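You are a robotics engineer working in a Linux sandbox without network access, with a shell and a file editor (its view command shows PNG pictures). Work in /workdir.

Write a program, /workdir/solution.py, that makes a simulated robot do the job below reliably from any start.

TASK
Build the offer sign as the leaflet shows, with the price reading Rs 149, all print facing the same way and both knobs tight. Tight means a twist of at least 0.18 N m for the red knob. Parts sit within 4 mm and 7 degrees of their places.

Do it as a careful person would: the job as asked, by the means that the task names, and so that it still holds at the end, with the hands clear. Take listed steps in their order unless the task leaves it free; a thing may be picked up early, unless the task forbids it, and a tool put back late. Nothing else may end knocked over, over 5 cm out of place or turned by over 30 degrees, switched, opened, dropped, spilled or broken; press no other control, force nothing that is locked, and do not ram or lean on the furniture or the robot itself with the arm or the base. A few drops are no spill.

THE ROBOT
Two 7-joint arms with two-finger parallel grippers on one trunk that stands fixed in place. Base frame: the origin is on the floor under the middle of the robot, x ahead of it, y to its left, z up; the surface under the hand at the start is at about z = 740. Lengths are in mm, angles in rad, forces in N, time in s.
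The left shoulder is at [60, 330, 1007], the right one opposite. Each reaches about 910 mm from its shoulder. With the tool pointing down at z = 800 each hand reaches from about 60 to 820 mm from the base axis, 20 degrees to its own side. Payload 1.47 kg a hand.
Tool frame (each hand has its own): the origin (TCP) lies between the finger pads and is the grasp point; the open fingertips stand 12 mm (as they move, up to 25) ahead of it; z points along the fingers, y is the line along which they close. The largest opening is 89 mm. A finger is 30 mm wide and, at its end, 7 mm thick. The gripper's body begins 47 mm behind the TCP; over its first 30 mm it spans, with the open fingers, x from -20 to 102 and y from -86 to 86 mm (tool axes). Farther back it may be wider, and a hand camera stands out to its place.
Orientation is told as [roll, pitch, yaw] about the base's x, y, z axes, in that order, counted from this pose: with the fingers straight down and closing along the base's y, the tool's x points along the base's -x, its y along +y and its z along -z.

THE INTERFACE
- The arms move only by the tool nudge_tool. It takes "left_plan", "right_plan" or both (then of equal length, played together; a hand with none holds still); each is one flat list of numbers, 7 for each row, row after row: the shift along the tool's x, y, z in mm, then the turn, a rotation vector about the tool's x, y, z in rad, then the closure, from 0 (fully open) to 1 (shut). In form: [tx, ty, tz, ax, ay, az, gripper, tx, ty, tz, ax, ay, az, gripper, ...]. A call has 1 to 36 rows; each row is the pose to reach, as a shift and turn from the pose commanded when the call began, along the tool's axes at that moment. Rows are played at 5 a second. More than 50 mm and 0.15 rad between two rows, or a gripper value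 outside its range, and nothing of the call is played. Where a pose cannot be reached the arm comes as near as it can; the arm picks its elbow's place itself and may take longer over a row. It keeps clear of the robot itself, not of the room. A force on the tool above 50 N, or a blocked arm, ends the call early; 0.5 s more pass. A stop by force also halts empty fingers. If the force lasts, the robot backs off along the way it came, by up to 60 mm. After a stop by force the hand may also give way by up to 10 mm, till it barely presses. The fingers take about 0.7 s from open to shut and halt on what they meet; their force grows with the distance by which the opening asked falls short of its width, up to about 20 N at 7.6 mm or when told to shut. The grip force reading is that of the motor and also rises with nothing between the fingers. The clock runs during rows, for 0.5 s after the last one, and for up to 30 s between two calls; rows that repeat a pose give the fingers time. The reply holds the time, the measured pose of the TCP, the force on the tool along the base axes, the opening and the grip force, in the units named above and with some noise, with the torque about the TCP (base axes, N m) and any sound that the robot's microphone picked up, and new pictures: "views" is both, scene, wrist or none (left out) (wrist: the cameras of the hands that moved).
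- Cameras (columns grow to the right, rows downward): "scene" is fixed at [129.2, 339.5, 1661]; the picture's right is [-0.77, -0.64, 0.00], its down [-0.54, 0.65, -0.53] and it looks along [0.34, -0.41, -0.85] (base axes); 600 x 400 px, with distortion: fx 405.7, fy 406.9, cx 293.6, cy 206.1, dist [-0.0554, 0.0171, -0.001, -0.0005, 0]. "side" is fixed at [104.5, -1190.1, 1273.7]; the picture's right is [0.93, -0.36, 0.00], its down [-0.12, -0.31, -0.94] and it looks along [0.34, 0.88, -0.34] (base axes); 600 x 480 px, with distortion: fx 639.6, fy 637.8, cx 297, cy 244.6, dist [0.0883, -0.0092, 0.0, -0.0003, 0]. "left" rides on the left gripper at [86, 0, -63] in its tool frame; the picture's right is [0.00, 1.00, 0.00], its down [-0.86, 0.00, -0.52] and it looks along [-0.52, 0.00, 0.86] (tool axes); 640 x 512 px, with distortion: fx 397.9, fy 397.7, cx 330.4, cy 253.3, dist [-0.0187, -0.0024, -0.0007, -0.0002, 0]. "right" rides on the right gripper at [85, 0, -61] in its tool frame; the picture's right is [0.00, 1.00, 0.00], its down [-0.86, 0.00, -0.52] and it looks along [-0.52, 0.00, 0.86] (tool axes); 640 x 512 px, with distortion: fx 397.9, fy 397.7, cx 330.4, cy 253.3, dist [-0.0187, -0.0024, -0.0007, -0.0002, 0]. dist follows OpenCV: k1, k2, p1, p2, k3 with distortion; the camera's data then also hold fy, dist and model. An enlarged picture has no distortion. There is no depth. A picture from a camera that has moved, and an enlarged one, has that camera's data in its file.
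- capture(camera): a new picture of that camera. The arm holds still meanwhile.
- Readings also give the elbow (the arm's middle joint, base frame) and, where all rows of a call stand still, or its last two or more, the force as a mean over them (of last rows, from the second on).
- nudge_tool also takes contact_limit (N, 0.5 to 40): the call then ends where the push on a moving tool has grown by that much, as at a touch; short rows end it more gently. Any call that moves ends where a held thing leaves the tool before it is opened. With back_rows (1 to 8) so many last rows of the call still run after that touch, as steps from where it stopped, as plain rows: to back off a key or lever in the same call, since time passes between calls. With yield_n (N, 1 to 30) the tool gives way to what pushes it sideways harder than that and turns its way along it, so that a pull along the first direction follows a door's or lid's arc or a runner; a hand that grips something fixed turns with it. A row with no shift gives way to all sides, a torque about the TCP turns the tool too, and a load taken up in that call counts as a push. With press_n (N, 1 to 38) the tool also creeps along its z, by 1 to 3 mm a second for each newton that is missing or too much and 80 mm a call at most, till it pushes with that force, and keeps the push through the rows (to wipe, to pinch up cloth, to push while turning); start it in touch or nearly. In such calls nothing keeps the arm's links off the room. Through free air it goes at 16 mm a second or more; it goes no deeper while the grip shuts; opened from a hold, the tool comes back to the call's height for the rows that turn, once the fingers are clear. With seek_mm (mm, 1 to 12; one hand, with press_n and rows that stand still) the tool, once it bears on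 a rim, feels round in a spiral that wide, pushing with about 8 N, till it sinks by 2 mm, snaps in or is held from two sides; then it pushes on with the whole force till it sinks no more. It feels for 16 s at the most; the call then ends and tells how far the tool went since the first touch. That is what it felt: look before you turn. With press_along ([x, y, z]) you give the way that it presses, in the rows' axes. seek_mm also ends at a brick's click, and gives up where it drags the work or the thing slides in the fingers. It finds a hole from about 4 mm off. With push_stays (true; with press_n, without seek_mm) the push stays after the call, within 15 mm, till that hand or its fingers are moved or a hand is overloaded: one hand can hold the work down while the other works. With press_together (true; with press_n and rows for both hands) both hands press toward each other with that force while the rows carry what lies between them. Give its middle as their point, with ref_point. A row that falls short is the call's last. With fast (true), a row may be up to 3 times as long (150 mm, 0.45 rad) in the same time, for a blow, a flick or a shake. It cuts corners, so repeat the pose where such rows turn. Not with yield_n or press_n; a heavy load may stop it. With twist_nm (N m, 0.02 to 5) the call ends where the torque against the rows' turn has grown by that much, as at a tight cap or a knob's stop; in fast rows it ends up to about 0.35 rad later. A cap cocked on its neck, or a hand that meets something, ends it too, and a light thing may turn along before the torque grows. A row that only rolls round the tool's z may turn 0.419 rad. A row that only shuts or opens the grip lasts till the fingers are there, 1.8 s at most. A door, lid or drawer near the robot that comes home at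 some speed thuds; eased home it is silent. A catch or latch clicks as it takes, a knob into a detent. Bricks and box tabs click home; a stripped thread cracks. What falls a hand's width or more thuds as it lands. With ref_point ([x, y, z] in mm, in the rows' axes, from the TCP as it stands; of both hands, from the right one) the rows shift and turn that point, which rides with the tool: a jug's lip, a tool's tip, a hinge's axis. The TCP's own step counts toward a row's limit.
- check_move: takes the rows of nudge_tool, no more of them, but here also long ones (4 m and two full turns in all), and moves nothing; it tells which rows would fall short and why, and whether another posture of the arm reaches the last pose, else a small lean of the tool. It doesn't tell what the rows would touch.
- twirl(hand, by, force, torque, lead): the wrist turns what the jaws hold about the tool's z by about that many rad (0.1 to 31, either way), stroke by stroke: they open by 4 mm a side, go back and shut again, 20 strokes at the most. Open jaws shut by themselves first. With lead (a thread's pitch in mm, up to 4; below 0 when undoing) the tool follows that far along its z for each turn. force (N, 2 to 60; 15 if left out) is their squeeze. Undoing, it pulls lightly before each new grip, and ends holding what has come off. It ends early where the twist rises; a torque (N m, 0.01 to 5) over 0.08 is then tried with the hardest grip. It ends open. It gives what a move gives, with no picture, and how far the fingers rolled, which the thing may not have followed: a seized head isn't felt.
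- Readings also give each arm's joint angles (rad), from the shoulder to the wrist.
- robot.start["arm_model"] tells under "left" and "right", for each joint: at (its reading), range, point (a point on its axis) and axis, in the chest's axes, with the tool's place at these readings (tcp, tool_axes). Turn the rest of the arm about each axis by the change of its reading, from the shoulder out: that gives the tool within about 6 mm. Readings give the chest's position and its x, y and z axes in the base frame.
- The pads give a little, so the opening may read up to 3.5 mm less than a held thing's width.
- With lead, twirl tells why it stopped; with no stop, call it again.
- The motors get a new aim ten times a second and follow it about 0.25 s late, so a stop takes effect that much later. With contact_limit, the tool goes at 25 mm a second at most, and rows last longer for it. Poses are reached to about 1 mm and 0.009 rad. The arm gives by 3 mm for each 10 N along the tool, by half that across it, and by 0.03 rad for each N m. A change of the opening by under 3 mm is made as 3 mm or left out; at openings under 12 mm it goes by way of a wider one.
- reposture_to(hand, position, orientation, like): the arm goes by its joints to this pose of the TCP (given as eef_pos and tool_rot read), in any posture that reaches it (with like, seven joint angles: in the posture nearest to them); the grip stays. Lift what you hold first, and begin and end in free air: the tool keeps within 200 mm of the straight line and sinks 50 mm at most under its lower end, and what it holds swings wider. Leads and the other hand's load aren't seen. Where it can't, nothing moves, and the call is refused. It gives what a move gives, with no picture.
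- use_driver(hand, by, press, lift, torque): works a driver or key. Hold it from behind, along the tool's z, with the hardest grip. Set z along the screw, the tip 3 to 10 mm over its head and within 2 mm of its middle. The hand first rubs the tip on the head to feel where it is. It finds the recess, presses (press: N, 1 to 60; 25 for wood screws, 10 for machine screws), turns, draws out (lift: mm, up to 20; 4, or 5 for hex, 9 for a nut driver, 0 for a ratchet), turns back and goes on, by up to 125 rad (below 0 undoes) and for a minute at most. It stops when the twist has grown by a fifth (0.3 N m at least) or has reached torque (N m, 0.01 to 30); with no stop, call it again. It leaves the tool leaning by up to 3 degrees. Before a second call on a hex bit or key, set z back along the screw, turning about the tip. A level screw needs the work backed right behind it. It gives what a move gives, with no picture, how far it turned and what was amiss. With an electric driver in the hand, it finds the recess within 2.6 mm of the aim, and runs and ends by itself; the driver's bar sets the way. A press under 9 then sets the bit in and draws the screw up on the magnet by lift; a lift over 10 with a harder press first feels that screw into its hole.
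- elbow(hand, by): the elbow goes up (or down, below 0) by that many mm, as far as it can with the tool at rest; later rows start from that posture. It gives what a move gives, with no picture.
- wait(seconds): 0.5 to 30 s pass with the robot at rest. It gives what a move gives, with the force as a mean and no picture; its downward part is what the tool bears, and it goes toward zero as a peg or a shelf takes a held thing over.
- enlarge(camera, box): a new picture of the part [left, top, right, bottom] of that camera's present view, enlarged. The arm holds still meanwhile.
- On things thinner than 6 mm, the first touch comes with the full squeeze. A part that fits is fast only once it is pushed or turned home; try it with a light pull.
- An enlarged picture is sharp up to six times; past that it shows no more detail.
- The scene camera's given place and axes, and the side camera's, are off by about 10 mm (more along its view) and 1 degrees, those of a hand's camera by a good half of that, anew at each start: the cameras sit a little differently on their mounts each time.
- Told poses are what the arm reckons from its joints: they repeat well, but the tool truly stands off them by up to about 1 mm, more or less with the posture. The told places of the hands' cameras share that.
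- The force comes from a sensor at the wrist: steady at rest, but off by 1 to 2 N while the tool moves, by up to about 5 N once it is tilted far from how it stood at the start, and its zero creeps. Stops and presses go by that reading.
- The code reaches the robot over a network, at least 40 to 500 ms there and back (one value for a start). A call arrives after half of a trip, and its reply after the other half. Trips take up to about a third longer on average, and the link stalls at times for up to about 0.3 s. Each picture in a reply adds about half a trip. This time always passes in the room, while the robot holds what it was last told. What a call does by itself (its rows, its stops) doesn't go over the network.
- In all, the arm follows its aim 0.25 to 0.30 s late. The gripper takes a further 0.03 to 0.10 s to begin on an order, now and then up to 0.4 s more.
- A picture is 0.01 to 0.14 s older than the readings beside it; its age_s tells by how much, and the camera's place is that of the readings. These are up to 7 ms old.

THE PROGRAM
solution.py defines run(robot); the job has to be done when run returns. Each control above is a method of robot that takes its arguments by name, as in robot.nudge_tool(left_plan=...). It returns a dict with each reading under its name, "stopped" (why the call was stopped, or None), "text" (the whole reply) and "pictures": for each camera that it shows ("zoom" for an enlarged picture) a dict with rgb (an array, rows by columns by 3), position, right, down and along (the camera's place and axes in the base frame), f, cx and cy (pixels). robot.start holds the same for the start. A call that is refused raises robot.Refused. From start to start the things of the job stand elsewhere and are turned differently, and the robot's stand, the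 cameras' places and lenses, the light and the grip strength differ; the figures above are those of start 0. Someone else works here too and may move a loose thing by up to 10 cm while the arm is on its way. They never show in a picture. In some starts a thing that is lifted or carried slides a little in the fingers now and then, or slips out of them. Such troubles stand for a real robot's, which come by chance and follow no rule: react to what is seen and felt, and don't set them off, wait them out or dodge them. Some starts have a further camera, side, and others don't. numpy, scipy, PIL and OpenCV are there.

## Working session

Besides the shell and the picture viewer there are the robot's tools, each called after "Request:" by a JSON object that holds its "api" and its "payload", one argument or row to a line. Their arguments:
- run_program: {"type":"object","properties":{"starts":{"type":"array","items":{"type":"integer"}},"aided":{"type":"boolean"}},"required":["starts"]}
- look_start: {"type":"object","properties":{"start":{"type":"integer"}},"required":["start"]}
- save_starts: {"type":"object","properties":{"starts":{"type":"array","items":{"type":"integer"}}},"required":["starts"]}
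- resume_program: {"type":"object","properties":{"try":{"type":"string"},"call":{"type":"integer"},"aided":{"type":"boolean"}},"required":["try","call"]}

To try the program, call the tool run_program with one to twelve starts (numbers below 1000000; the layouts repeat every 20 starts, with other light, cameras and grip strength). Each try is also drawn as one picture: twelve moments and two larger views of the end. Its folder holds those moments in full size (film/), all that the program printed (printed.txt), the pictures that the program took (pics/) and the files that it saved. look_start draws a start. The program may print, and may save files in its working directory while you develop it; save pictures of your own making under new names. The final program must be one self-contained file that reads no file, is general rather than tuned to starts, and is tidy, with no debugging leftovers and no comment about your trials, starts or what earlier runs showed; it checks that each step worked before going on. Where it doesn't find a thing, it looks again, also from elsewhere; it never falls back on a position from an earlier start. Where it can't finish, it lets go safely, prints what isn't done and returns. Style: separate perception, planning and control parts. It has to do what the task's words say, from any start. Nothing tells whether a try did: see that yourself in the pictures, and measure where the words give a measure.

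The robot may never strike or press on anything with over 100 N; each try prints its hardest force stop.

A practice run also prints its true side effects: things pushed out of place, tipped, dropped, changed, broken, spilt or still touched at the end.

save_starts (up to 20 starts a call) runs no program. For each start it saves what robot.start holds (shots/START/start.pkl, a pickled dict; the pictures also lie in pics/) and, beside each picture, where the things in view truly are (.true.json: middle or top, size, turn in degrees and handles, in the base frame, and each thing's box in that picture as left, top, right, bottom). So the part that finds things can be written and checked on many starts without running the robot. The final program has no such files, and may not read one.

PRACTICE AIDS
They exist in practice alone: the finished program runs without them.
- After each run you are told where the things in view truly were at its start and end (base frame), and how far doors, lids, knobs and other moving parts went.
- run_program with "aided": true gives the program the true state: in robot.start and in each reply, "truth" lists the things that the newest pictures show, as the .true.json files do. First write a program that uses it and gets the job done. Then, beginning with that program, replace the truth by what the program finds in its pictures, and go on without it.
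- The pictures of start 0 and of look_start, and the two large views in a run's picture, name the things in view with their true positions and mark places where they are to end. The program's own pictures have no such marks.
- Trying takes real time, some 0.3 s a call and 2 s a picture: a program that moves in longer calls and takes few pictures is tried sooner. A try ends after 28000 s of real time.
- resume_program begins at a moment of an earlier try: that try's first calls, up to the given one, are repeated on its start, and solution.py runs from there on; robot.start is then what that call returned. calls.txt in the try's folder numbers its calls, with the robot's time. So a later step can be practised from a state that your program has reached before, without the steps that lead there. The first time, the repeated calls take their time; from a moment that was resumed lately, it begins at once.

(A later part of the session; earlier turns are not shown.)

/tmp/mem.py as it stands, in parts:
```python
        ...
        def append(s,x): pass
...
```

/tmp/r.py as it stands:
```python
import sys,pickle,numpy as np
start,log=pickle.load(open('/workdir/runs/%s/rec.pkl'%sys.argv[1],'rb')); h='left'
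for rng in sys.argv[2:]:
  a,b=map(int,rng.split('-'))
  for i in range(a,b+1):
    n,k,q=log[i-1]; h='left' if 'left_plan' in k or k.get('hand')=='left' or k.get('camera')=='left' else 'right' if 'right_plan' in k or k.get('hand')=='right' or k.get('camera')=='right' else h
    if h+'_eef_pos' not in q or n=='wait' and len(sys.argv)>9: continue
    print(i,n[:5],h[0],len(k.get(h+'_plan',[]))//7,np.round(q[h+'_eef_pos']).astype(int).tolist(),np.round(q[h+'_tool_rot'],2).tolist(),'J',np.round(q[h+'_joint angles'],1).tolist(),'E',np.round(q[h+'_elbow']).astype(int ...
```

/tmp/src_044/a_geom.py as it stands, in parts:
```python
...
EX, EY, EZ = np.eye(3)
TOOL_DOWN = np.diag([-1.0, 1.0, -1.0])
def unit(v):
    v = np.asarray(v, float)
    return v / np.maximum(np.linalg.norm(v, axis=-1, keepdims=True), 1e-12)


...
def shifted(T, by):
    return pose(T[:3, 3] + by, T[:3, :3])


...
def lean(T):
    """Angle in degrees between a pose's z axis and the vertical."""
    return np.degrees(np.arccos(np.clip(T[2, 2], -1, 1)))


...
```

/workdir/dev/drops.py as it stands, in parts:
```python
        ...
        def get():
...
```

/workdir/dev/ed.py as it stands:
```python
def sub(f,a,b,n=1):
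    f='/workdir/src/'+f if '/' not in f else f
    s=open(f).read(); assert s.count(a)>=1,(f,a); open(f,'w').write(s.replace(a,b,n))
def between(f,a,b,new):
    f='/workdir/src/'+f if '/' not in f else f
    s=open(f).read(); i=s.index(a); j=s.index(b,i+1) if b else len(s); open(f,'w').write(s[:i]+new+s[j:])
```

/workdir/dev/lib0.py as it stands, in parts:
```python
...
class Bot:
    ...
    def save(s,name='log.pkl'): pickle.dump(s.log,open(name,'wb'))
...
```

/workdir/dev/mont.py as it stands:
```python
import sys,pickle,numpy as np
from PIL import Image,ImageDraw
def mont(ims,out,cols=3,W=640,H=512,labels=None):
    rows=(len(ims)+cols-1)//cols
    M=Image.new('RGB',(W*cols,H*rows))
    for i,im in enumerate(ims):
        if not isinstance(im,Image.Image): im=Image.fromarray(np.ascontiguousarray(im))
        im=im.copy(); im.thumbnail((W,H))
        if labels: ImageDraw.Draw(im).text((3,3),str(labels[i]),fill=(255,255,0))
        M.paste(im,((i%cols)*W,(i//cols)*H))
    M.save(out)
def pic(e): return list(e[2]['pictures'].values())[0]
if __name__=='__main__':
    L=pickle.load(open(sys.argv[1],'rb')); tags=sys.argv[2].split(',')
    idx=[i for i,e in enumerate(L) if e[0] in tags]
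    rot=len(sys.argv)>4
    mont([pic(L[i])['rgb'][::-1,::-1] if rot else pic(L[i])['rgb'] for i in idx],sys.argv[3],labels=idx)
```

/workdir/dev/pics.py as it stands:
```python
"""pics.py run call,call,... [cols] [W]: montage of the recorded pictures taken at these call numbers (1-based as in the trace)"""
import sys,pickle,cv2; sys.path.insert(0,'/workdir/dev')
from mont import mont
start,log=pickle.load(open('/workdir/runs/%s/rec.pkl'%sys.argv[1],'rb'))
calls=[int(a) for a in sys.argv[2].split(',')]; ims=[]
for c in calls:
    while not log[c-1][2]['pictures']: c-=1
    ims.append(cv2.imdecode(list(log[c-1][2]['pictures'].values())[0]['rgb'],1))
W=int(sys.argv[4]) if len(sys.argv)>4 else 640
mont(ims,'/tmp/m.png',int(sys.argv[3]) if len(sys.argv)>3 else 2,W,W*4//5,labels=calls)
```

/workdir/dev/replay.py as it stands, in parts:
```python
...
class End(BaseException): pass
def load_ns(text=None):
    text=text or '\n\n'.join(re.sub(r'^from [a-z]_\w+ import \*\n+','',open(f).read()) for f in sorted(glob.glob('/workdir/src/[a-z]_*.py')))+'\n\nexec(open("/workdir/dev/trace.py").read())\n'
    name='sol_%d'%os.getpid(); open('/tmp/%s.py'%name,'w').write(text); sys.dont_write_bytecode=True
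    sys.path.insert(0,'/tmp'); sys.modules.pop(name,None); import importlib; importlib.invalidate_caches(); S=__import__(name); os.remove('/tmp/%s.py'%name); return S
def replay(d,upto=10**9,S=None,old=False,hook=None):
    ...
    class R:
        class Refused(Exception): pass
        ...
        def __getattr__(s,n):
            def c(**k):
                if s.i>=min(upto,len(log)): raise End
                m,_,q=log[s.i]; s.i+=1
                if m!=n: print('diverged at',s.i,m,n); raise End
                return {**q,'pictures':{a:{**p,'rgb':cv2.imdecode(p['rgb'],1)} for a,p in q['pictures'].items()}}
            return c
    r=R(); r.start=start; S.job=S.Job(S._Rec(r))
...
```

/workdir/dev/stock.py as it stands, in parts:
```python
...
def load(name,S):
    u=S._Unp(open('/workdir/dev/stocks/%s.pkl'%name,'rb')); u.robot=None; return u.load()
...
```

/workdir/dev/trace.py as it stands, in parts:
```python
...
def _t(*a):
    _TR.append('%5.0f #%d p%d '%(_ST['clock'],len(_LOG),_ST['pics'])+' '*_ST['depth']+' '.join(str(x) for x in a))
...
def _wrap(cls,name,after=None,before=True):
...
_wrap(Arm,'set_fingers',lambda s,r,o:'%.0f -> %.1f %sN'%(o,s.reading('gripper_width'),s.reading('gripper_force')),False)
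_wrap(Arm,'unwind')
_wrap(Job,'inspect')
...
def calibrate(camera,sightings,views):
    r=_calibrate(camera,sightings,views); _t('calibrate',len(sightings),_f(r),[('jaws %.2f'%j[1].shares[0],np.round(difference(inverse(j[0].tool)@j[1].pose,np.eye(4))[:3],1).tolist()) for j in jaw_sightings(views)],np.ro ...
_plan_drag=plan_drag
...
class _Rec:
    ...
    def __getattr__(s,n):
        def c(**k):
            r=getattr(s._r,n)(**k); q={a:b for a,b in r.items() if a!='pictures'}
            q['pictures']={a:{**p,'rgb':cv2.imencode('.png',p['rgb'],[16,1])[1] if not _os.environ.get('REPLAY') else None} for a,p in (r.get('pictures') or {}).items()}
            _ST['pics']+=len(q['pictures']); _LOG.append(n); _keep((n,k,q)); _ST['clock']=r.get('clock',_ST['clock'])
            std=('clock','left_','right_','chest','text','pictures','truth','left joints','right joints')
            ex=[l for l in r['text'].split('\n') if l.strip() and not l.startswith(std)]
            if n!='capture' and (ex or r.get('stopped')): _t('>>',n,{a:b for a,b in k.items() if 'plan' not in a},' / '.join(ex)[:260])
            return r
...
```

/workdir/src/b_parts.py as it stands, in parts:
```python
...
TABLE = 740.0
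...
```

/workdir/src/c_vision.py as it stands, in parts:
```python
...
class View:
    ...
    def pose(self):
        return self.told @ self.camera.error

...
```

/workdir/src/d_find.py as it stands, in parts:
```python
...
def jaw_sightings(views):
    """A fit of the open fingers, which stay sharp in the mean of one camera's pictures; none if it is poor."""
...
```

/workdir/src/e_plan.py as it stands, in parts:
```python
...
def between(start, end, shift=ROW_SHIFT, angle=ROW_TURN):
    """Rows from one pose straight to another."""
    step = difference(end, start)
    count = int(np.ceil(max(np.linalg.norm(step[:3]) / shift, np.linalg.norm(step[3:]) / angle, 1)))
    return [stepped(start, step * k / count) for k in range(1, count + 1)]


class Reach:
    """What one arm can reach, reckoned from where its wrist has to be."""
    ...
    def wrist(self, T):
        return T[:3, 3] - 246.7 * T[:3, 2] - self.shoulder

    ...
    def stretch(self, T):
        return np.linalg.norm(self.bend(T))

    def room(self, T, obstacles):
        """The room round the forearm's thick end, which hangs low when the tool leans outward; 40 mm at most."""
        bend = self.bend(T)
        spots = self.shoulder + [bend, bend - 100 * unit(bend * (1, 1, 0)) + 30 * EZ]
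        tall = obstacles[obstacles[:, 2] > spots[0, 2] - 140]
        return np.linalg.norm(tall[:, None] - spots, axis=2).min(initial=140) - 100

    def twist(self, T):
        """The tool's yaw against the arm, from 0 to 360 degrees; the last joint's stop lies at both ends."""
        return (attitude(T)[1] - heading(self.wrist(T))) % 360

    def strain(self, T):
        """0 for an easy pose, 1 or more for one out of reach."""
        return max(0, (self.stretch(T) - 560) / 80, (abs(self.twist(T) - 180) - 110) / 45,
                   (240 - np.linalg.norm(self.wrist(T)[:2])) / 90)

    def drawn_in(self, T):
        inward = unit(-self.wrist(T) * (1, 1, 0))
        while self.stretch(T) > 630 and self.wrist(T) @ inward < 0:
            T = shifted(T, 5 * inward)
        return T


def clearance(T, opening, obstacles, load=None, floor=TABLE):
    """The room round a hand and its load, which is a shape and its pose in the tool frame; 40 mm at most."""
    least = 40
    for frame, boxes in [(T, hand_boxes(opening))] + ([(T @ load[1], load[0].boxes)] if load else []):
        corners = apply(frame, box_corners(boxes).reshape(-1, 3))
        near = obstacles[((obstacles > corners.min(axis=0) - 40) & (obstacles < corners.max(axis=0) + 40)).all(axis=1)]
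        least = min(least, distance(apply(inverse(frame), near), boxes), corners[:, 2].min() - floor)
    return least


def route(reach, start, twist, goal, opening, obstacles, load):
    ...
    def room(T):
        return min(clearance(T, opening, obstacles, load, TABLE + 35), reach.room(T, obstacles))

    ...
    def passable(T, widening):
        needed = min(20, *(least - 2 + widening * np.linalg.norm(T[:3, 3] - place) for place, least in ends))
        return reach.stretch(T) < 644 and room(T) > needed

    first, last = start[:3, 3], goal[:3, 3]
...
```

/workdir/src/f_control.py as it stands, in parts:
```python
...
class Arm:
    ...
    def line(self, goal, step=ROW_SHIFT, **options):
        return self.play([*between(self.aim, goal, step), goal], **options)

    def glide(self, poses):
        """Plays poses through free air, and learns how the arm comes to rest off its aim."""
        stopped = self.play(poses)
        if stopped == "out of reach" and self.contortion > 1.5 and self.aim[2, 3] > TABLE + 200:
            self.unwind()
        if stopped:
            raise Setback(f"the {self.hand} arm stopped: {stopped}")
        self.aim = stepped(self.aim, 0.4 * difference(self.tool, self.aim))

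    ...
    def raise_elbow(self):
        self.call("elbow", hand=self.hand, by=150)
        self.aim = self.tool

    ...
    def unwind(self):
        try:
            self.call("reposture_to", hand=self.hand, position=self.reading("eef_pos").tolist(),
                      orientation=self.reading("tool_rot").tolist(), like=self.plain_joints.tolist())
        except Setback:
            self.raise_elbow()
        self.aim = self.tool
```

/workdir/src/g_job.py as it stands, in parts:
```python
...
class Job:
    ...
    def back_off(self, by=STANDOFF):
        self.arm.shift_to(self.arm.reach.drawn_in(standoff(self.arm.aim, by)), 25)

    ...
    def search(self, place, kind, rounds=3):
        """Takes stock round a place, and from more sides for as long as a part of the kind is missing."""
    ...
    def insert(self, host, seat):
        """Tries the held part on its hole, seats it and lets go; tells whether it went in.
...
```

```bash
cd /workdir; cat > /tmp/c.py <<'E'
import sys,glob,pickle,numpy as np,re,os
sys.path.insert(0,'/workdir/src')
from e_plan import *
rows=[]
for d in sorted(glob.glob('/workdir/runs/0[3-5]*')):
    if not os.path.exists(d+'/rec.pkl'): continue
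    try: start,log=pickle.load(open(d+'/rec.pkl','rb'))
    except Exception: continue
    last=None
    for i,(n,k,q) in enumerate(log):
        if n!='nudge_tool': continue
        h='left' if 'left_plan' in k else 'right'
        T=pose(q[h+'_eef_pos'],Rotation.from_euler('xyz',q[h+'_tool_rot']).as_matrix()@TOOL_DOWN)
        R=Reach(np.array([60,330 if h=='left' else -330,1007.])); w=R.wrist(T)
        body="robot's body" in q['text'] or 'meet' in q['text']; oor='out of reach' in q['text']
        J=q[h+'_joint angles']
        rows.append((np.hypot(*w[:2]),w[2],R.stretch(T),180-lean(T),J[3],body,oor))
        if oor and not last:
            m=re.search(r'\(row \d+: ([^;]*); short by ([\d.]+) mm and ([\d.]+)',q['text'])
            if m and (float(m[2])>3 or float(m[3])>0.026): print(d[-12:],i+1,h[0],'d%.0f z%.0f s%.0f lean%.0f tw%.0f'%(*rows[-1][:4],R.twist(T)),np.round(J,1).tolist(),m[1][-28:],m[2],m[3])
        last=oor
a=np.array(rows,float); np.save('/tmp/rows.npy',a); print(len(a))
for lo,hi in((0,200),(200,240),(240,270),(270,300),(300,330)):
    s=a[(a[:,0]>=lo)&(a[:,0]<hi)]; print(lo,hi,len(s),'body',s[:,5].sum(),'j4max',s[:,4].max(initial=0),'low',(s[:,1]<50).sum(),'lean>30',(s[:,3]>30).sum())
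E
python /tmp/c.py | tail -45
```

```text
051_start232 401 r d366 z288 s404 lean5 tw226 [2.3, -0.9, -1.2, 1.7, 2.2, -1.7, -3.1] s end (1 is at the shoulder) 14.0 0.0
051_start232 405 r d362 z291 s403 lean5 tw226 [2.3, -0.9, -1.2, 1.7, 2.2, -1.7, -3.1] s end (1 is at the shoulder) 14.0 0.0
051_start232 409 r d355 z294 s400 lean6 tw226 [2.3, -0.9, -1.2, 1.8, 2.2, -1.7, -3.1] s end (1 is at the shoulder) 14.0 0.0
051_start232 413 r d352 z297 s400 lean6 tw226 [2.3, -0.9, -1.2, 1.8, 2.2, -1.7, -3.1] s end (1 is at the shoulder) 14.0 0.0
051_start232 417 r d348 z300 s399 lean6 tw227 [2.3, -0.9, -1.2, 1.8, 2.2, -1.7, -3.1] s end (1 is at the shoulder) 14.0 0.0
051_start232 421 r d344 z303 s398 lean6 tw226 [2.3, -0.9, -1.2, 1.8, 2.2, -1.7, -3.0] s end (1 is at the shoulder) 14.0 0.0
051_start232 425 r d341 z306 s399 lean7 tw227 [2.2, -0.9, -1.2, 1.8, 2.3, -1.7, -3.1] s end (1 is at the shoulder) 14.0 0.0
051_start232 429 r d336 z308 s397 lean7 tw227 [2.2, -0.9, -1.2, 1.8, 2.3, -1.7, -3.1] s end (1 is at the shoulder) 14.0 0.0
051_start232 433 r d331 z311 s395 lean7 tw227 [2.2, -0.9, -1.1, 1.8, 2.3, -1.7, -3.1] s end (1 is at the shoulder) 14.0 0.0
051_start232 437 r d328 z313 s394 lean8 tw228 [2.2, -0.9, -1.1, 1.8, 2.3, -1.7, -3.1] s end (1 is at the shoulder) 14.0 0.0
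051_start232 441 r d323 z315 s392 lean8 tw228 [2.2, -0.9, -1.1, 1.8, 2.3, -1.7, -3.1] s end (1 is at the shoulder) 14.0 0.0
051_start232 445 r d318 z318 s392 lean8 tw228 [2.2, -0.9, -1.1, 1.8, 2.3, -1.7, -3.1] s end (1 is at the shoulder) 14.0 0.0
056_start270 251 r d248 z59 s180 lean42 tw91 [-3.1, 0.6, 2.4, 3.0, 0.7, 0.2, 1.1]  would meet the robot's body 9.0 0.175
056_start270 254 r d248 z59 s180 lean42 tw91 [-3.1, 0.6, 2.4, 3.0, 0.7, 0.2, 1.1]  would meet the robot's body 17.0 0.0
056_start270 258 r d248 z59 s180 lean42 tw91 [-3.1, 0.6, 2.4, 3.0, 0.7, 0.2, 1.1]  would meet the robot's body 17.0 0.0
056_start270 262 r d248 z59 s180 lean42 tw91 [-3.1, 0.6, 2.4, 3.0, 0.7, 0.2, 1.1]  would meet the robot's body 17.0 0.0
056_start270 266 r d248 z59 s180 lean42 tw91 [-3.1, 0.6, 2.4, 3.0, 0.7, 0.2, 1.1]  would meet the robot's body 17.0 0.0
056_start270 270 r d248 z59 s180 lean42 tw91 [-3.1, 0.6, 2.4, 3.0, 0.7, 0.2, 1.1]  would meet the robot's body 17.0 0.0
056_start270 274 r d248 z59 s180 lean42 tw91 [-3.1, 0.6, 2.4, 3.0, 0.7, 0.2, 1.1]  would meet the robot's body 17.0 0.0
056_start270 278 r d248 z59 s180 lean42 tw91 [-3.1, 0.6, 2.4, 3.0, 0.7, 0.2, 1.1]  would meet the robot's body 17.0 0.0
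056_start270 282 r d248 z59 s180 lean42 tw91 [-3.1, 0.6, 2.4, 3.0, 0.7, 0.2, 1.1]  would meet the robot's body 17.0 0.0
056_start270 286 r d248 z59 s180 lean42 tw91 [-3.1, 0.6, 2.4, 3.0, 0.7, 0.2, 1.1]  would meet the robot's body 17.0 0.0
056_start270 290 r d248 z59 s180 lean42 tw91 [-3.1, 0.6, 2.4, 3.0, 0.7, 0.2, 1.1]  would meet the robot's body 17.0 0.0
056_start270 294 r d248 z59 s180 lean42 tw91 [-3.1, 0.6, 2.4, 3.0, 0.7, 0.2, 1.1]  would meet the robot's body 17.0 0.0
056_start270 298 r d248 z59 s180 lean42 tw91 [-3.1, 0.6, 2.4, 3.0, 0.7, 0.2, 1.1]  would meet the robot's body 17.0 0.0
056_start270 302 r d248 z59 s180 lean42 tw91 [-3.1, 0.6, 2.4, 3.0, 0.7, 0.2, 1.1]  would meet the robot's body 17.0 0.0
056_start270 307 r d248 z59 s180 lean42 tw91 [-3.1, 0.6, 2.4, 3.0, 0.7, 0.2, 1.1]  would meet the robot's body 17.0 0.0
056_start270 311 r d248 z59 s180 lean42 tw91 [-3.1, 0.6, 2.4, 3.0, 0.7, 0.2, 1.1]  would meet the robot's body 17.0 0.0
056_start270 315 r d248 z59 s180 lean42 tw91 [-3.1, 0.6, 2.4, 3.0, 0.7, 0.2, 1.1]  would meet the robot's body 17.0 0.0
056_start270 319 r d248 z59 s180 lean42 tw91 [-3.1, 0.6, 2.4, 3.0, 0.7, 0.2, 1.1]  would meet the robot's body 17.0 0.0
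056_start270 323 r d248 z59 s180 lean42 tw91 [-3.1, 0.6, 2.4, 3.0, 0.7, 0.2, 1.1]  would meet the robot's body 17.0 0.0
056_start270 327 r d248 z59 s180 lean42 tw91 [-3.1, 0.6, 2.4, 3.0, 0.7, 0.2, 1.1]  would meet the robot's body 17.0 0.0
056_start270 331 r d248 z59 s180 lean42 tw91 [-3.1, 0.6, 2.4, 3.0, 0.7, 0.2, 1.1]  would meet the robot's body 17.0 0.0
056_start270 335 r d248 z59 s180 lean42 tw91 [-3.1, 0.6, 2.4, 3.0, 0.7, 0.2, 1.1]  would meet the robot's body 17.0 0.0
056_start270 339 r d248 z59 s180 lean42 tw91 [-3.1, 0.6, 2.4, 3.0, 0.7, 0.2, 1.1]  would meet the robot's body 17.0 0.0
056_start270 343 r d248 z59 s180 lean42 tw91 [-3.1, 0.6, 2.4, 3.0, 0.7, 0.2, 1.1]  would meet the robot's body 17.0 0.0
056_start270 347 r d248 z59 s180 lean42 tw91 [-3.1, 0.6, 2.4, 3.0, 0.7, 0.2, 1.1]  would meet the robot's body 17.0 0.0
056_start270 351 r d248 z59 s180 lean42 tw91 [-3.1, 0.6, 2.4, 3.0, 0.7, 0.2, 1.1]  would meet the robot's body 17.0 0.0
056_start270 355 r d248 z59 s180 lean42 tw91 [-3.1, 0.6, 2.4, 3.0, 0.7, 0.2, 1.1]  would meet the robot's body 17.0 0.0
48773
0 200 0 body 0.0 j4max 0.0 low 0 lean>30 0
200 240 6 body 0.0 j4max 2.822 low 6 lean>30 6
240 270 108 body 54.0 j4max 2.958 low 12 lean>30 93
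270 300 62 body 0.0 j4max 2.779 low 9 lean>30 9
300 330 1650 body 0.0 j4max 2.812 low 70 lean>30 36
```

```bash
cd /workdir; cat > /tmp/c.py <<'E'
import sys,glob,pickle,numpy as np,re,os,collections
sys.path.insert(0,'/workdir/src')
from e_plan import *
why=collections.Counter()
for d in sorted(glob.glob('/workdir/runs/0[3-5]*')):
    if not os.path.exists(d+'/rec.pkl'): continue
    try: start,log=pickle.load(open(d+'/rec.pkl','rb'))
    except Exception: continue
    near=[];seen=set()
    for i,(n,k,q) in enumerate(log):
        if n!='nudge_tool': continue
        h='left' if 'left_plan' in k else 'right'
        T=pose(q[h+'_eef_pos'],Rotation.from_euler('xyz',q[h+'_tool_rot']).as_matrix()@TOOL_DOWN)
        R=Reach(np.array([60,330 if h=='left' else -330,1007.])); w=R.wrist(T); J=q[h+'_joint angles']
        if np.hypot(*w[:2])<290: near.append((round(np.hypot(*w[:2])),i+1,np.round(T[:3,3]).astype(int).tolist(),round(180-lean(T)),round(R.stretch(T)),J[3]))
        m=re.search(r'\(row \d+: ([^;]*); short by ([\d.]+) mm and ([\d.]+)',q['text'])
        if m and (float(m[2])>3 or float(m[3])>0.026): seen.add(m[1][:40])
    for s in seen: why[s]+=1; why[s,d[-12:]]+=0
    if near: print(d[-12:],len(near),min(near))
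for k,v in why.items():
    if v: print(v,k,[a[1] for a in why if type(a)==tuple and a[0]==k])
E
python /tmp/c.py | tail -45 | cut -c1-250
```

```text
/036_start82 1 (281, 126, [371, 245, 918], 14, 248, 2.775)
/036_start85 3 (264, 169, [352, -421, 940], 14, 248, 2.7)
041_start100 1 (246, 162, [328, -218, 939], 14, 233, 2.822)
041_start102 1 (280, 126, [371, 245, 918], 14, 247, 2.773)
041_start109 1 (285, 163, [367, -457, 939], 14, 263, 2.656)
041_start110 2 (246, 153, [345, -408, 939], 14, 232, 2.71)
042_start110 3 (247, 147, [346, -408, 940], 14, 233, 2.712)
042_start120 1 (244, 150, [339, -270, 940], 14, 232, 2.826)
043_start142 1 (280, 132, [372, 247, 918], 14, 247, 2.765)
043_start149 2 (276, 299, [394, 221, 1080], 18, 351, 2.412)
043_start150 4 (246, 152, [345, -408, 940], 14, 232, 2.766)
044_start160 1 (245, 164, [328, -219, 939], 14, 232, 2.827)
044_start162 1 (280, 205, [372, 247, 918], 14, 247, 2.777)
044_start163 1 (289, 308, [314, -73, 814], 45, 215, 2.745)
044_start165 10 (233, 257, [397, -487, 840], 45, 168, 2.808)
044_start169 1 (284, 170, [367, -457, 940], 14, 263, 2.623)
048_start182 1 (280, 130, [372, 247, 918], 14, 247, 2.766)
049_start202 1 (282, 265, [372, 246, 920], 14, 249, 2.756)
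051_start242 1 (282, 168, [372, 246, 919], 14, 249, 2.768)
051_start243 3 (272, 288, [315, -407, 1047], 1, 349, 2.417)
055_start245 2 (262, 202, [351, -420, 942], 14, 247, 2.759)
055_start249 1 (284, 189, [367, -458, 938], 14, 262, 2.693)
055_start250 9 (246, 303, [390, -508, 802], 48, 187, 2.784)
055_start253 6 (282, 502, [364, -10, 837], 45, 233, 2.74)
056_start260 1 (245, 154, [327, -218, 939], 14, 232, 2.822)
056_start262 1 (280, 134, [372, 246, 918], 14, 247, 2.779)
056_start270 88 (246, 153, [346, -408, 940], 14, 232, 2.704)
2 joint 1 at its end (1 is at the shoulder ['/032_start71', '/032_start75']
1 joint 6, 7 at its end (1 is at the shoul ['051_start232']
1 the arm would meet the robot's body ['056_start270']
```

```bash
cd /workdir; python - <<'E'
import sys; sys.path.insert(0,'dev')
from ed import *
between('e_plan.py','    def strain(self, T):','def clearance(','''    def strain(self, T):
        """0 for an easy pose, 1 or more for one out of reach or for which the arm would have to fold right up."""
        stretch = self.stretch(T)
        return max(0, (stretch - 560) / 80, (250 - stretch) / 50, (abs(self.twist(T) - 180) - 110) / 45,
                   (240 - np.linalg.norm(self.wrist(T)[:2])) / 90)

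    def outward(self, T):
        return unit(self.wrist(T) * (1, 1, 0))

    def eased(self, T):
        """The pose, drawn in or pushed out until it is within reach."""
        outward = self.outward(T)
        while self.stretch(T) > 630 and self.wrist(T) @ outward > 0:
            T = shifted(T, -5 * outward)
        while self.stretch(T) < 210:
            T = shifted(T, 5 * outward)
        return T


''')
sub('e_plan.py','drawn_in','eased',9); sub('g_job.py','drawn_in','eased',9)
sub('e_plan.py','''        return reach.stretch(T) < 644 and room(T) > needed
''','''        return min(200, reach.stretch(start) - 5) < reach.stretch(T) < 644 and room(T) > needed
''')
sub('f_control.py','''        if stopped == "out of reach" and self.contortion > 1.5 and self.aim[2, 3] > TABLE + 200:
            self.unwind()
''','''        if stopped == "out of reach" and self.contortion > 1.5:
            self.work_free()
''')
open('src/f_control.py','a').write('''
    def work_free(self):
        """Brings an arm whose joints have wound up to their ends into the open, and unwinds it there."""
        for aside in (0, 0.6, -0.6):
            rise = TABLE + 230 - self.aim[2, 3]
            if rise > 30:
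                self.line(shifted(self.aim, rise * (EZ + aside * self.reach.outward(self.aim))), contact_limit=8)
        if self.aim[2, 3] > TABLE + 180:
            self.unwind()
        else:
            self.raise_elbow()
''')
sub('dev/trace.py',"_wrap(Arm,'unwind')","_wrap(Arm,'unwind'); _wrap(Arm,'work_free') if hasattr(Arm,'work_free') else 0")
E
cat dev/snap.py; grep -n "" runs/056_start270/calls.txt | sed -n 252,258p | cut -c1-120
```

```text
"""snap.py run call[,call..]: saves the job's state at the top-level action that begins after that many calls"""
import sys; sys.path.insert(0,'/workdir/dev')
from replay import *
calls=[int(a) for a in sys.argv[2].split(',')]; os.makedirs('/workdir/dev/snaps',exist_ok=True); done=set()
def hook(S):
    keys={id(v):k for k,v in S.SHAPES.items()}
    class P(pickle.Pickler):
        def persistent_id(s,o):
            if isinstance(o,S.View): o.tones={}
            return 'robot' if isinstance(o,S._Rec) else keys.get(id(o))
    for name in ('install','tighten_last','draw_foot_near'):
        def w(self,*a,fn=getattr(S.Job,name),name=name):
            n=len(S._LOG)
            if n in calls and n not in done:
                done.add(n); self.arm.readings['pictures']={}; f='/workdir/dev/snaps/%.1f.pkl'%S._ST['clock']
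                P(open(f,'wb')).dump((name,{k:v for k,v in self.__dict__.items() if not callable(v)})); print(sys.argv[1],n,name,f)
            return fn(self,*a)
        setattr(S.Job,name,w)
replay(sys.argv[1],max(calls),old=True,hook=hook)
252:252 446.3 s wait
253:253 447.1 s nudge_tool
254:254 448.0 s nudge_tool
255:255 449.1 s nudge_tool
256:256 450.7 s wait
257:257 451.5 s nudge_tool
258:258 452.4 s nudge_tool
```

```bash
cd /workdir; OMP_NUM_THREADS=1 python dev/snap.py 056_start270 254 | tail -2; for r in 260 261 256; do grep -n "!!" runs/056_start$r/trace.txt | cut -c1-150; done
```

```text
359: 1180 #678 p81   !! Setback the poster isn't seated
364: 1357 #716 p88   !! Setback there is no clear way for the right hand
151:  529 #262 p50    !! Setback the fingers didn't close on the blockTraceback (most recent call last):
  File "/workdir/dev/snap.py", line 19, in <module>
    replay(sys.argv[1],max(calls),old=True,hook=hook)
    ~~~~~~^^^^^^^^^^^^^^^^^^^^^^^^^^^^^^^^^^^^^^^^^^^
  File "/workdir/dev/replay.py", line 24, in replay
    try: S.job.build()
         ~~~~~~~~~~~^^
  File "/tmp/sol_16598.py", line 2484, in build
  File "<string>", line 51, in _persist2
  File "/tmp/sol_16598.py", line 2467, in persist
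  File "<string>", line 49, in act
  File "<string>", line 20, in w
  File "/tmp/sol_16598.py", line 1954, in survey
  File "<string>", line 66, in calibrate
NameError: name 'jaw_sightings' is not defined. Did you mean: 'jaw_sighting'?
```

```bash
cd /workdir; python - <<'E'
import sys; sys.path.insert(0,'dev')
from ed import *
sub('dev/trace.py',"for j in jaw_sightings(views)]","for j in globals().get('jaw_sightings',lambda v:[])(views)]")
E
OMP_NUM_THREADS=1 python dev/snap.py 056_start270 254 | tail -1; sed -n 340,385p runs/056_start260/trace.txt | grep -v "follow foot" | cut -c1-200; echo; sed -n 352,385p runs/056_start261/trace.txt | grep -v "follow foot" | cut -c1-200
```

```text
diverged at 171 elbow reposture_to
 1130 #639 p73  = set_fingers 36 -> 36.0 0.1N
 1132 #640 p73 install poster top rail [0,0,10]
 1132 #640 p73  pick poster@[572.0, -314.1, 778.1] y-89 l0 G([0, 0, 73] a[0.0, 0.0, -1.0] w1)
 1144 #649 p76   follow poster s0.81 c1.00 [0.86 0.86 0.77] [132 198 162] d [-1.3 -0.7  0.3] [-0.   0.   0.2]
 1147 #651 p76   = wrench [-0.6, -1.1, 0.5, 0.15, -0.1, -0.02] at [571.1, -312.6, 870.8] w24.5
 1151 #653 p76   = wrench [-1.2, -0.4, 0.5, 0.06, -0.18, -0.02] at [571.2, -312.3, 815.5] w24.5
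 1152 #654 p76   = set_fingers 0 -> 0.7 23.6N
 1155 #656 p76   = wrench [-0.3, -0.6, -0.1, 0.08, -0.05, -0.03] at [571.3, -312.2, 834.0] w0.7
 1157 #659 p77  insert top rail@[438.3, -46.4, 900.0] y-147 l0 [0.0, 0.0, 10.0]
 1162 #662 p78   follow top rail s0.78 c1.00 [0.82] [207] d [-0.3  0.2  0. ] [-0.1  0.   0.4]
 1166 #666 p79   follow top rail s0.80 c1.00 [0.84] [189] d [-0.2  0.   0. ] [-0.1 -0.  -0. ]
 1169 #668 p79   = wrench [-0.6, -0.7, 0.4, 0.09, -0.1, -0.02] at [438.8, -46.9, 991.0] w0.7
 1171 #670 p79   = wrench [-0.3, -0.7, -0.5, 0.11, -0.05, -0.02] at [438.4, -46.8, 981.4] w0.7
 1174 #672 p79   = set_fingers 24 -> 24.1 0.1N
 1174 #672 p79  confirm poster@[438.2, -47.1, 932.0] y-146 l0
 1180 #678 p81   follow poster s0.73 c1.00 [0.57 0.93] [194 185] d [-0.7 -1.9 -3.6] [-6.2 -0.6 -0.2]
 1180 #678 p81   !! Setback the poster isn't seated
 1180 #678 p81 recover
 1183 #680 p81  = set_fingers 89 -> 88.7 0.1N
 1184 #681 p81 install poster top rail [0,0,10]
 1184 #681 p81  pick poster@[437.9, -45.0, 928.4] y-146 l6 G([0, 0, 73] a[0.0, 0.0, -1.0] w1)
 1194 #690 p84   follow poster s0.74 c1.00 [0.91 0.7  0.71] [124 186 195] d [ 0.5 -0.5  0.6] [-0.2  0.3  0.4]
 1197 #692 p84   = wrench [-1.0, -0.8, 0.1, 0.1, -0.16, -0.02] at [437.9, -44.9, 1021.4] w23.5
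 1201 #694 p84   = wrench [-0.8, -0.5, -0.3, 0.07, -0.13, -0.03] at [437.3, -44.9, 966.7] w23.5
 1202 #695 p84   = set_fingers 0 -> 0.7 23.5N
 1205 #697 p84   = wrench [-0.7, -0.4, 0.1, 0.05, -0.12, -0.03] at [437.2, -44.7, 984.8] w0.7
 1208 #700 p85  insert top rail@[438.3, -46.9, 900.0] y-146 l0 [0.0, 0.0, 10.0]
 1210 #703 p86   follow top rail s0.88 c1.00 [0.93] [184] d [ 0.1 -1.1  0. ] [ 0. -0.  0.]
 1214 #707 p87   follow top rail s0.79 c1.00 [0.83] [190] d [-0.4 -0.2 -0. ] [-0.  0. -0.]
 1216 #709 p87   = wrench [-0.6, -0.6, 0.1, 0.07, -0.1, -0.03] at [438.4, -45.7, 991.4] w0.7
 1219 #711 p87   = wrench [-0.8, -1.0, 0.1, 0.13, -0.13, -0.02] at [437.8, -45.8, 981.5] w0.7
 1221 #713 p87   = set_fingers 24 -> 24.1 0.0N
 1221 #713 p87  confirm poster@[437.9, -45.3, 932.0] y-146 l0
 1228 #719 p89   follow poster s0.66 c1.00 [0.56 0.81] [202 187] d [-0.9 -1.6 -1.5] [-0.9  0.6 -0. ]
 1228 #719 p89 inspect
 1242 #726 p91   gone? post@[522.8, 6.6, 829.5] y-147 l0 False s0.74 c1.00 [38. 33.]
 1242 #726 p91  = is_lacking post False 
 1242 #726 p91   gone? post@[354.8, -101.9, 829.5] y-147 l0 False s0.72 c1.00 [52. 51.]
 1242 #726 p91  = is_lacking post False 

 1326 #690 p85  = wrench [0.0, -0.1, 0.6, 0.08, -0.18, 0.09] at [551.5, -120.4, 930.6] w26.9
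 1328 #692 p85  = wrench [-0.5, -0.1, 0.4, 0.0, -0.11, 0.11] at [551.3, -120.4, 930.6] w26.9
 1330 #694 p85  = wrench [-0.5, 0.1, 1.0, -0.01, -0.06, 0.2] at [550.9, -120.4, 930.6] w26.9
 1332 #696 p85  = wrench [-0.2, -0.1, 0.9, 0.05, -0.04, 0.23] at [550.5, -120.5, 930.6] w26.9
 1334 #698 p85  = wrench [-0.6, 0.0, 0.7, 0.03, -0.11, 0.18] at [550.3, -120.4, 930.6] w26.9
 1339 #701 p85  = wrench [-1.0, -1.1, 0.8, -0.07, -0.07, 0.16] at [554.5, -119.9, 930.4] w26.9
 1342 #703 p85  = wrench [-1.2, -0.9, 0.3, 0.01, -0.09, 0.25] at [554.4, -119.9, 930.4] w26.9
 1344 #705 p85  = wrench [-0.4, 1.7, 0.4, 0.07, -0.15, 0.27] at [553.8, -120.0, 930.6] w26.9
 1345 #706 p85  = set_fingers 36 -> 36.0 0.2N
 1346 #707 p85 install poster top rail [0,0,10]
 1346 #707 p85  pick poster@[765.6, -300.4, 786.6] y-90 l3 G([3, 0, 72] a[-0.3, 0.0, -1.0] w1)
 1357 #716 p88   follow poster s0.85 c1.00 [0.95 0.95 0.74] [132 132 188] d [ 4.7  7.4 -5.8] [2.2 0.5 0.3]
 1357 #716 p88   !! Setback there is no clear way for the right hand
 1357 #716 p88 recover
 1362 #718 p88  = set_fingers 36 -> 35.5 0.1N
 1363 #719 p88 install poster top rail [0,0,10]
 1370 #722 p88  = set_fingers 0 -> 4.1 25.7N
 1373 #724 p88  = set_fingers 36 -> 36.0 0.2N
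 1375 #725 p88 install poster top rail [0,0,10]
 1375 #725 p88  pick poster@[742.4, -304.3, 780.3] y-90 l1 G([0, 0, 73] a[0.0, 0.0, -1.0] w1)
 1386 #734 p91   follow poster s0.76 c1.00 [0.91 0.92 0.53] [132 132 144] d [ 0.4 -1.3 -1. ] [ 2.4 -0.5 -0.3]
 1386 #734 p91   follow poster s0.60 c1.00 [0.63] [198] d [-0.1 -0.3  0. ] [ 0.  -0.1 -2.3]
 1389 #736 p91   = wrench [-1.0, 0.0, 0.5, 0.01, -0.14, 0.0] at [741.1, -305.0, 872.1] w24.0
 1394 #738 p91   = wrench [-0.7, -0.1, 0.7, 0.02, -0.09, 0.02] at [741.1, -305.0, 817.2] w24.0
 1395 #739 p91   = set_fingers 0 -> 0.9 23.8N
 1398 #741 p91   = wrench [-0.8, -0.2, 0.5, 0.04, -0.11, 0.01] at [741.0, -305.0, 835.1] w0.9
 1401 #744 p92  insert top rail@[552.2, -13.1, 900.0] y-91 l0 [0.0, 0.0, 10.0]
 1406 #747 p93   follow top rail s0.73 c1.00 [0.77] [194] d [-0.3  0.4 -0. ] [-0.   0.   0.4]
 1410 #751 p94   follow top rail s0.74 c1.00 [0.78] [195] d [ 0.1  0.  -0. ] [0. 0. 0.]
 1413 #753 p94   = wrench [-0.7, -0.4, 0.5, 0.08, -0.1, 0.02] at [552.4, -13.1, 992.0] w0.9
 1416 #755 p94   = wrench [-0.7, -0.1, 0.4, 0.03, -0.13, 0.01] at [552.7, -12.8, 981.2] w0.9
 1418 #757 p94   = set_fingers 24 -> 24.0 0.1N
```

```bash
cd /workdir; for f in runs/0[45]*/trace.txt; do awk '/confirm poster/{c=1} c&&/follow poster/{print; c=0}' $f; done | sed -E 's/.* d \[//; s/[][]/ /g' > /tmp/p.txt; python - <<'E'
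import numpy as np
a=np.loadtxt('/tmp/p.txt'); print(len(a)); print(np.percentile(a,[0,5,25,50,75,95,100],axis=0).round(1))
print(a[np.abs(a[:,3])>3.5])
E
python dev/pics.py 056_start260 675,678,716,719,723,726 3 600
```

```text
75
[[-1.1 -3.  -3.6 -6.2 -6.6 -0.2]
 [-0.8 -1.5 -2.2 -2.5 -0.4 -0.2]
 [-0.4 -0.3 -0.7 -0.3 -0.2 -0.1]
 [ 0.   0.4  0.2  0.   0.   0.1]
 [ 0.4  0.8  0.7  0.2  0.2  0.2]
 [ 1.6  1.8  1.1  1.9  0.5  0.3]
 [ 7.2  2.4  8.8  2.7  0.7  0.3]]
[[-0.7 -3.  -2.2 -4.7 -0.3 -0.2]
 [-0.7 -1.9 -3.6 -6.2 -0.6 -0.2]]
```

View /tmp/m.png

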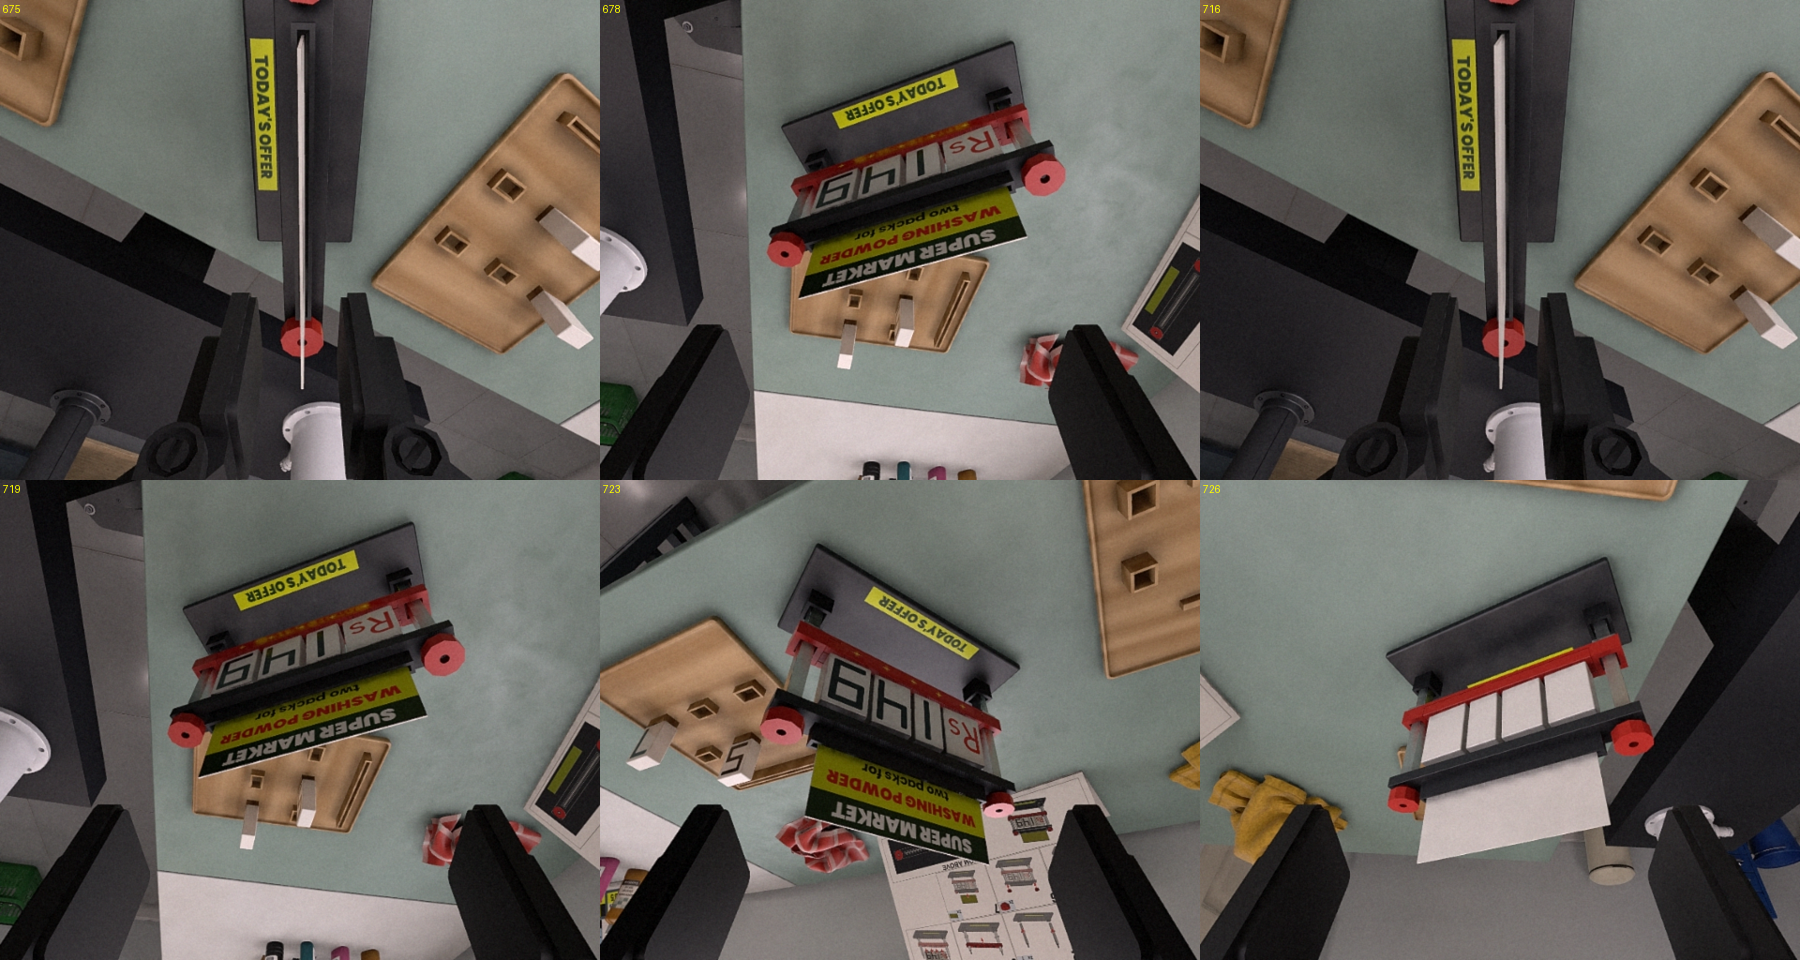

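```bash
cd /workdir; python - <<'E'
import sys; sys.path.insert(0,'dev')
from ed import *
sub('dev/replay.py',"                m,_,q=log[s.i]; s.i+=1\n","                m,_,q=log[s.i]\n                if (m,n)==('elbow','reposture_to'): raise s.Refused('as recorded')\n                s.i+=1\n")
sub('dev/trace.py',"            r=getattr(s._r,n)(**k); q=","            try: r=getattr(s._r,n)(**k)\n            except s.Refused as e: _t('REFUSED',n,{a:np.round(b,2).tolist() for a,b in k.items() if a!='hand' and 'plan' not in a},str(e)[:300]); raise\n            q=")
E
OMP_NUM_THREADS=1 python dev/snap.py 056_start270 254 | tail -1;  python /tmp/r.py 056_start270 150-172 | grep -v wait; grep -n "" runs/056_start270/calls.txt | sed -n 169,173p | cut -c1-200; cat > /tmp/c.py <<'E'
import sys,glob,pickle,numpy as np,re,os,collections
n_ok=0
for d in sorted(glob.glob('/workdir/runs/0[45]*')):
    if not os.path.exists(d+'/rec.pkl'): continue
    try: start,log=pickle.load(open(d+'/rec.pkl','rb'))
    except Exception: continue
    for i,(n,k,q) in enumerate(log):
        n_ok+=n=='reposture_to'
        if n=='elbow' and i>2:
            h=k['hand']; p=next(l[2] for l in log[i-1::-1] if h+'_eef_pos' in l[2])
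            print(d[-12:],i+1,h,np.round(q[h+'_eef_pos']).tolist(),np.round(p[h+'_joint angles'],1).tolist(),'->',np.round(q[h+'_joint angles'],1).tolist())
print(n_ok)
E
python /tmp/c.py | tail -20
```

```text
056_start270 254 install /workdir/dev/snaps/448.0.pkl
151 nudge l 14 [330, 480, 1081] [0.0, 0.0, 1.57] J [-0.1, -0.6, -0.3, 2.2, -0.2, 1.5, -1.9] E [-67, 333, 1276] w 88.8 
152 nudge r 18 [339, -441, 1004] [-0.12, 0.06, 2.27] J [-1.4, -1.0, 0.7, 2.5, 0.7, 1.5, -0.2] E [65, -102, 1199] w 88.8 
153 nudge r 16 [346, -408, 940] [-0.01, -0.25, 0.26] J [-1.6, -1.4, 0.9, 2.7, 1.1, 1.7, 1.6] E [121, -47, 1075] w 88.8 
156 nudge r 12 [443, -312, 869] [-0.0, -0.01, 1.55] J [-1.6, -1.3, 1.3, 2.4, 1.2, 1.6, 0.7] E [110, -49, 1093] w 44.3 
159 nudge r 2 [443, -312, 869] [-0.0, -0.01, 1.55] J [-1.6, -1.3, 1.3, 2.4, 1.2, 1.6, 0.7] E [110, -49, 1093] w 44.3 
161 nudge r 3 [443, -313, 814] [-0.0, -0.01, 1.55] J [-1.6, -1.3, 1.5, 2.4, 1.4, 1.5, 0.7] E [113, -46, 1077] w 44.3 
163 nudge r 1 [443, -313, 814] [-0.0, -0.01, 1.55] J [-1.6, -1.3, 1.5, 2.4, 1.4, 1.5, 0.7] E [113, -46, 1077] w 20.0 
164 nudge r 6 [443, -312, 833] [-0.0, -0.01, 1.55] J [-1.6, -1.3, 1.4, 2.4, 1.3, 1.5, 0.7] E [112, -46, 1081] w 20.0 
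166 nudge r 3 [443, -312, 848] [-0.0, -0.01, 1.55] J [-1.6, -1.3, 1.4, 2.4, 1.3, 1.5, 0.7] E [110, -48, 1087] w 20.0 
169 nudge r 18 [523, -302, 1070] [-0.0, 0.0, -2.15] J [-1.7, -0.6, 1.3, 1.8, 0.6, 1.6, -1.4] E [124, -172, 1251] w 20.0 
170 nudge r 5 [541, -300, 1120] [-0.0, 0.0, -1.57] J [-1.8, -0.5, 1.5, 1.5, 0.5, 1.6, -1.9] E [137, -217, 1272] w 20.0 
171 elbow r 0 [541, -301, 1119] [-0.0, 0.0, -1.57] J [-1.9, -0.1, 1.9, 1.6, 0.1, 1.6, -1.6] E [121, -305, 1297] w 20.0 
172 nudge r 14 [459, -84, 956] [0.0, 0.0, -2.56] J [-1.6, -0.0, 2.2, 2.1, 0.0, 1.1, -0.0] E [105, -298, 1300] w 20.0 
169:169 317.0 s nudge_tool
170:170 318.6 s nudge_tool
171:171 320.1 s elbow
172:172 323.6 s nudge_tool
173:173 324.7 s wait
042_start125 96 left [330.0, 480.0, 1081.0] [-2.1, 1.2, 2.4, 2.2, -0.7, 1.9, -1.2] -> [-2.9, 0.7, 2.6, 2.2, -0.3, 1.5, -1.7]
043_start149 695 right [331.0, -479.0, 1080.0] [-2.1, 1.2, 2.4, 2.2, -0.7, 1.9, -1.2] -> [-3.0, 0.7, 2.7, 2.2, -0.3, 1.5, -1.8]
043_start150 96 left [330.0, 480.0, 1080.0] [-2.0, 1.3, 2.4, 2.1, -0.8, 2.0, -1.1] -> [-2.9, 0.7, 2.6, 2.2, -0.3, 1.5, -1.7]
044_start169 526 right [331.0, -480.0, 1080.0] [-2.2, 1.1, 2.4, 2.2, -0.7, 1.9, -1.3] -> [-2.9, 0.7, 2.6, 2.2, -0.3, 1.5, -1.7]
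055_start251 626 left [540.0, 300.0, 1119.0] [-1.8, -0.1, 1.7, 1.6, 0.1, 1.6, -1.6] -> [-1.8, -0.1, 1.7, 1.6, 0.1, 1.6, -1.6]
056_start259 586 left [540.0, 300.0, 1119.0] [-1.8, -0.1, 1.7, 1.6, 0.1, 1.6, -1.6] -> [-1.8, -0.1, 1.7, 1.6, 0.1, 1.6, -1.6]
056_start266 463 right [541.0, -300.0, 1121.0] [-1.8, -0.2, 1.8, 1.6, 0.2, 1.6, -1.6] -> [-1.8, -0.2, 1.8, 1.6, 0.2, 1.6, -1.6]
056_start267 398 left [330.0, 480.0, 1080.0] [-2.1, 1.2, 2.4, 2.2, -0.8, 2.0, -1.2] -> [-3.0, 0.7, 2.7, 2.2, -0.3, 1.5, -1.8]
056_start270 171 right [541.0, -301.0, 1119.0] [-1.8, -0.5, 1.5, 1.5, 0.5, 1.6, -1.9] -> [-1.9, -0.1, 1.9, 1.6, 0.1, 1.6, -1.6]
589
```

```bash
cd /workdir; python - <<'E'
import glob,pickle,os,numpy as np
for d in sorted(glob.glob('/workdir/runs/05*')):
    if not os.path.exists(d+'/rec.pkl'): continue
    start,log=pickle.load(open(d+'/rec.pkl','rb'))
    for i,(n,k,q) in enumerate(log):
        if n=='reposture_to' and abs(k['position'][0]-330)>5:
            h=k['hand']; p=next(l[2] for l in log[i-1::-1] if h+'_eef_pos' in l[2])
            print(d[-12:],i+1,h,np.round(q[h+'_eef_pos']).tolist(),np.round(p[h+'_joint angles'],1).tolist(),'->',np.round(q[h+'_joint angles'],1).tolist(),q[h+'_gripper_width'])
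E
cat > solution.py <<'E'
import numpy as np
def run(robot):
    s=robot.start
    h='right' if abs(s['right_eef_pos'][0]-540)<5 else 'left'
    pos,rot=s[h+'_eef_pos'],s[h+'_tool_rot']; J=s[h+'_joint angles']; print(h,pos,J)
    def go(tag,p,like):
        try:
            r=robot.reposture_to(hand=h,position=list(p),orientation=list(rot),**({'like':list(like)} if like else {}))
            print(tag,'ok',r['clock'],r[h+'_eef_pos'],r[h+'_joint angles']); return True
        except robot.Refused as e: print(tag,'refused',str(e)[:260]); return False
    side=1 if h=='left' else -1
    sw=-side*np.arctan2(pos[1]-330*side,pos[0]-60)
    plain=[sw,0,0,J[3],0,1.4,-1.9]
    if go('plain',pos,plain): return
    if h=='right':
        if go('j2',pos,[sw,-0.4,0,J[3],0,1.4,-1.9]): return
        if go('shift',[pos[0]-60,pos[1],pos[2]],plain): return
        if go('shift2',[pos[0]-120,pos[1],pos[2]],plain): return
    else:
        r=robot.elbow(hand=h,by=150); print(r[h+'_joint angles'])
        if go('after elbow',pos,plain): return
        if go('out',[540,300,1120],plain): return
        if go('half',pos,[J[0]/2,0,J[2]/2,J[3],0,1.4,-1.9]): go('then',pos,plain)
E
grep -n "" runs/056_start267/calls.txt | sed -n 396,399p
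```

```text
055_start244 415 right [540.0, -301.0, 1120.0] [-1.3, 0.4, 1.7, 1.6, -0.4, 1.6, -1.2] -> [-0.3, 0.0, 0.4, 1.6, -0.0, 1.5, -1.5] 28.0
055_start245 77 left [540.0, 299.0, 1121.0] [-1.2, 0.1, 1.3, 1.6, -0.1, 1.6, -1.4] -> [-0.2, 0.0, 0.3, 1.6, -0.0, 1.6, -1.5] 12.0
055_start247 200 right [540.0, -300.0, 1119.0] [-1.9, -0.1, 1.9, 1.6, 0.1, 1.5, -1.6] -> [-0.2, 0.0, 0.3, 1.6, -0.0, 1.5, -1.5] 25.9
056_start266 432 left [541.0, 299.0, 1120.0] [-0.8, 0.0, 0.9, 1.6, -0.0, 1.5, -1.5] -> [-0.3, 0.0, 0.4, 1.6, -0.0, 1.5, -1.5] 9.7
056_start270 99 left [540.0, 300.0, 1120.0] [-1.1, 0.8, 1.9, 1.5, -0.8, 1.8, -0.9] -> [-0.0, 0.0, 0.1, 1.6, -0.0, 1.5, -1.5] 11.9
396:396 731.5 s capture
397:397 736.1 s nudge_tool
398:398 738.2 s elbow
399:399 741.6 s nudge_tool
```

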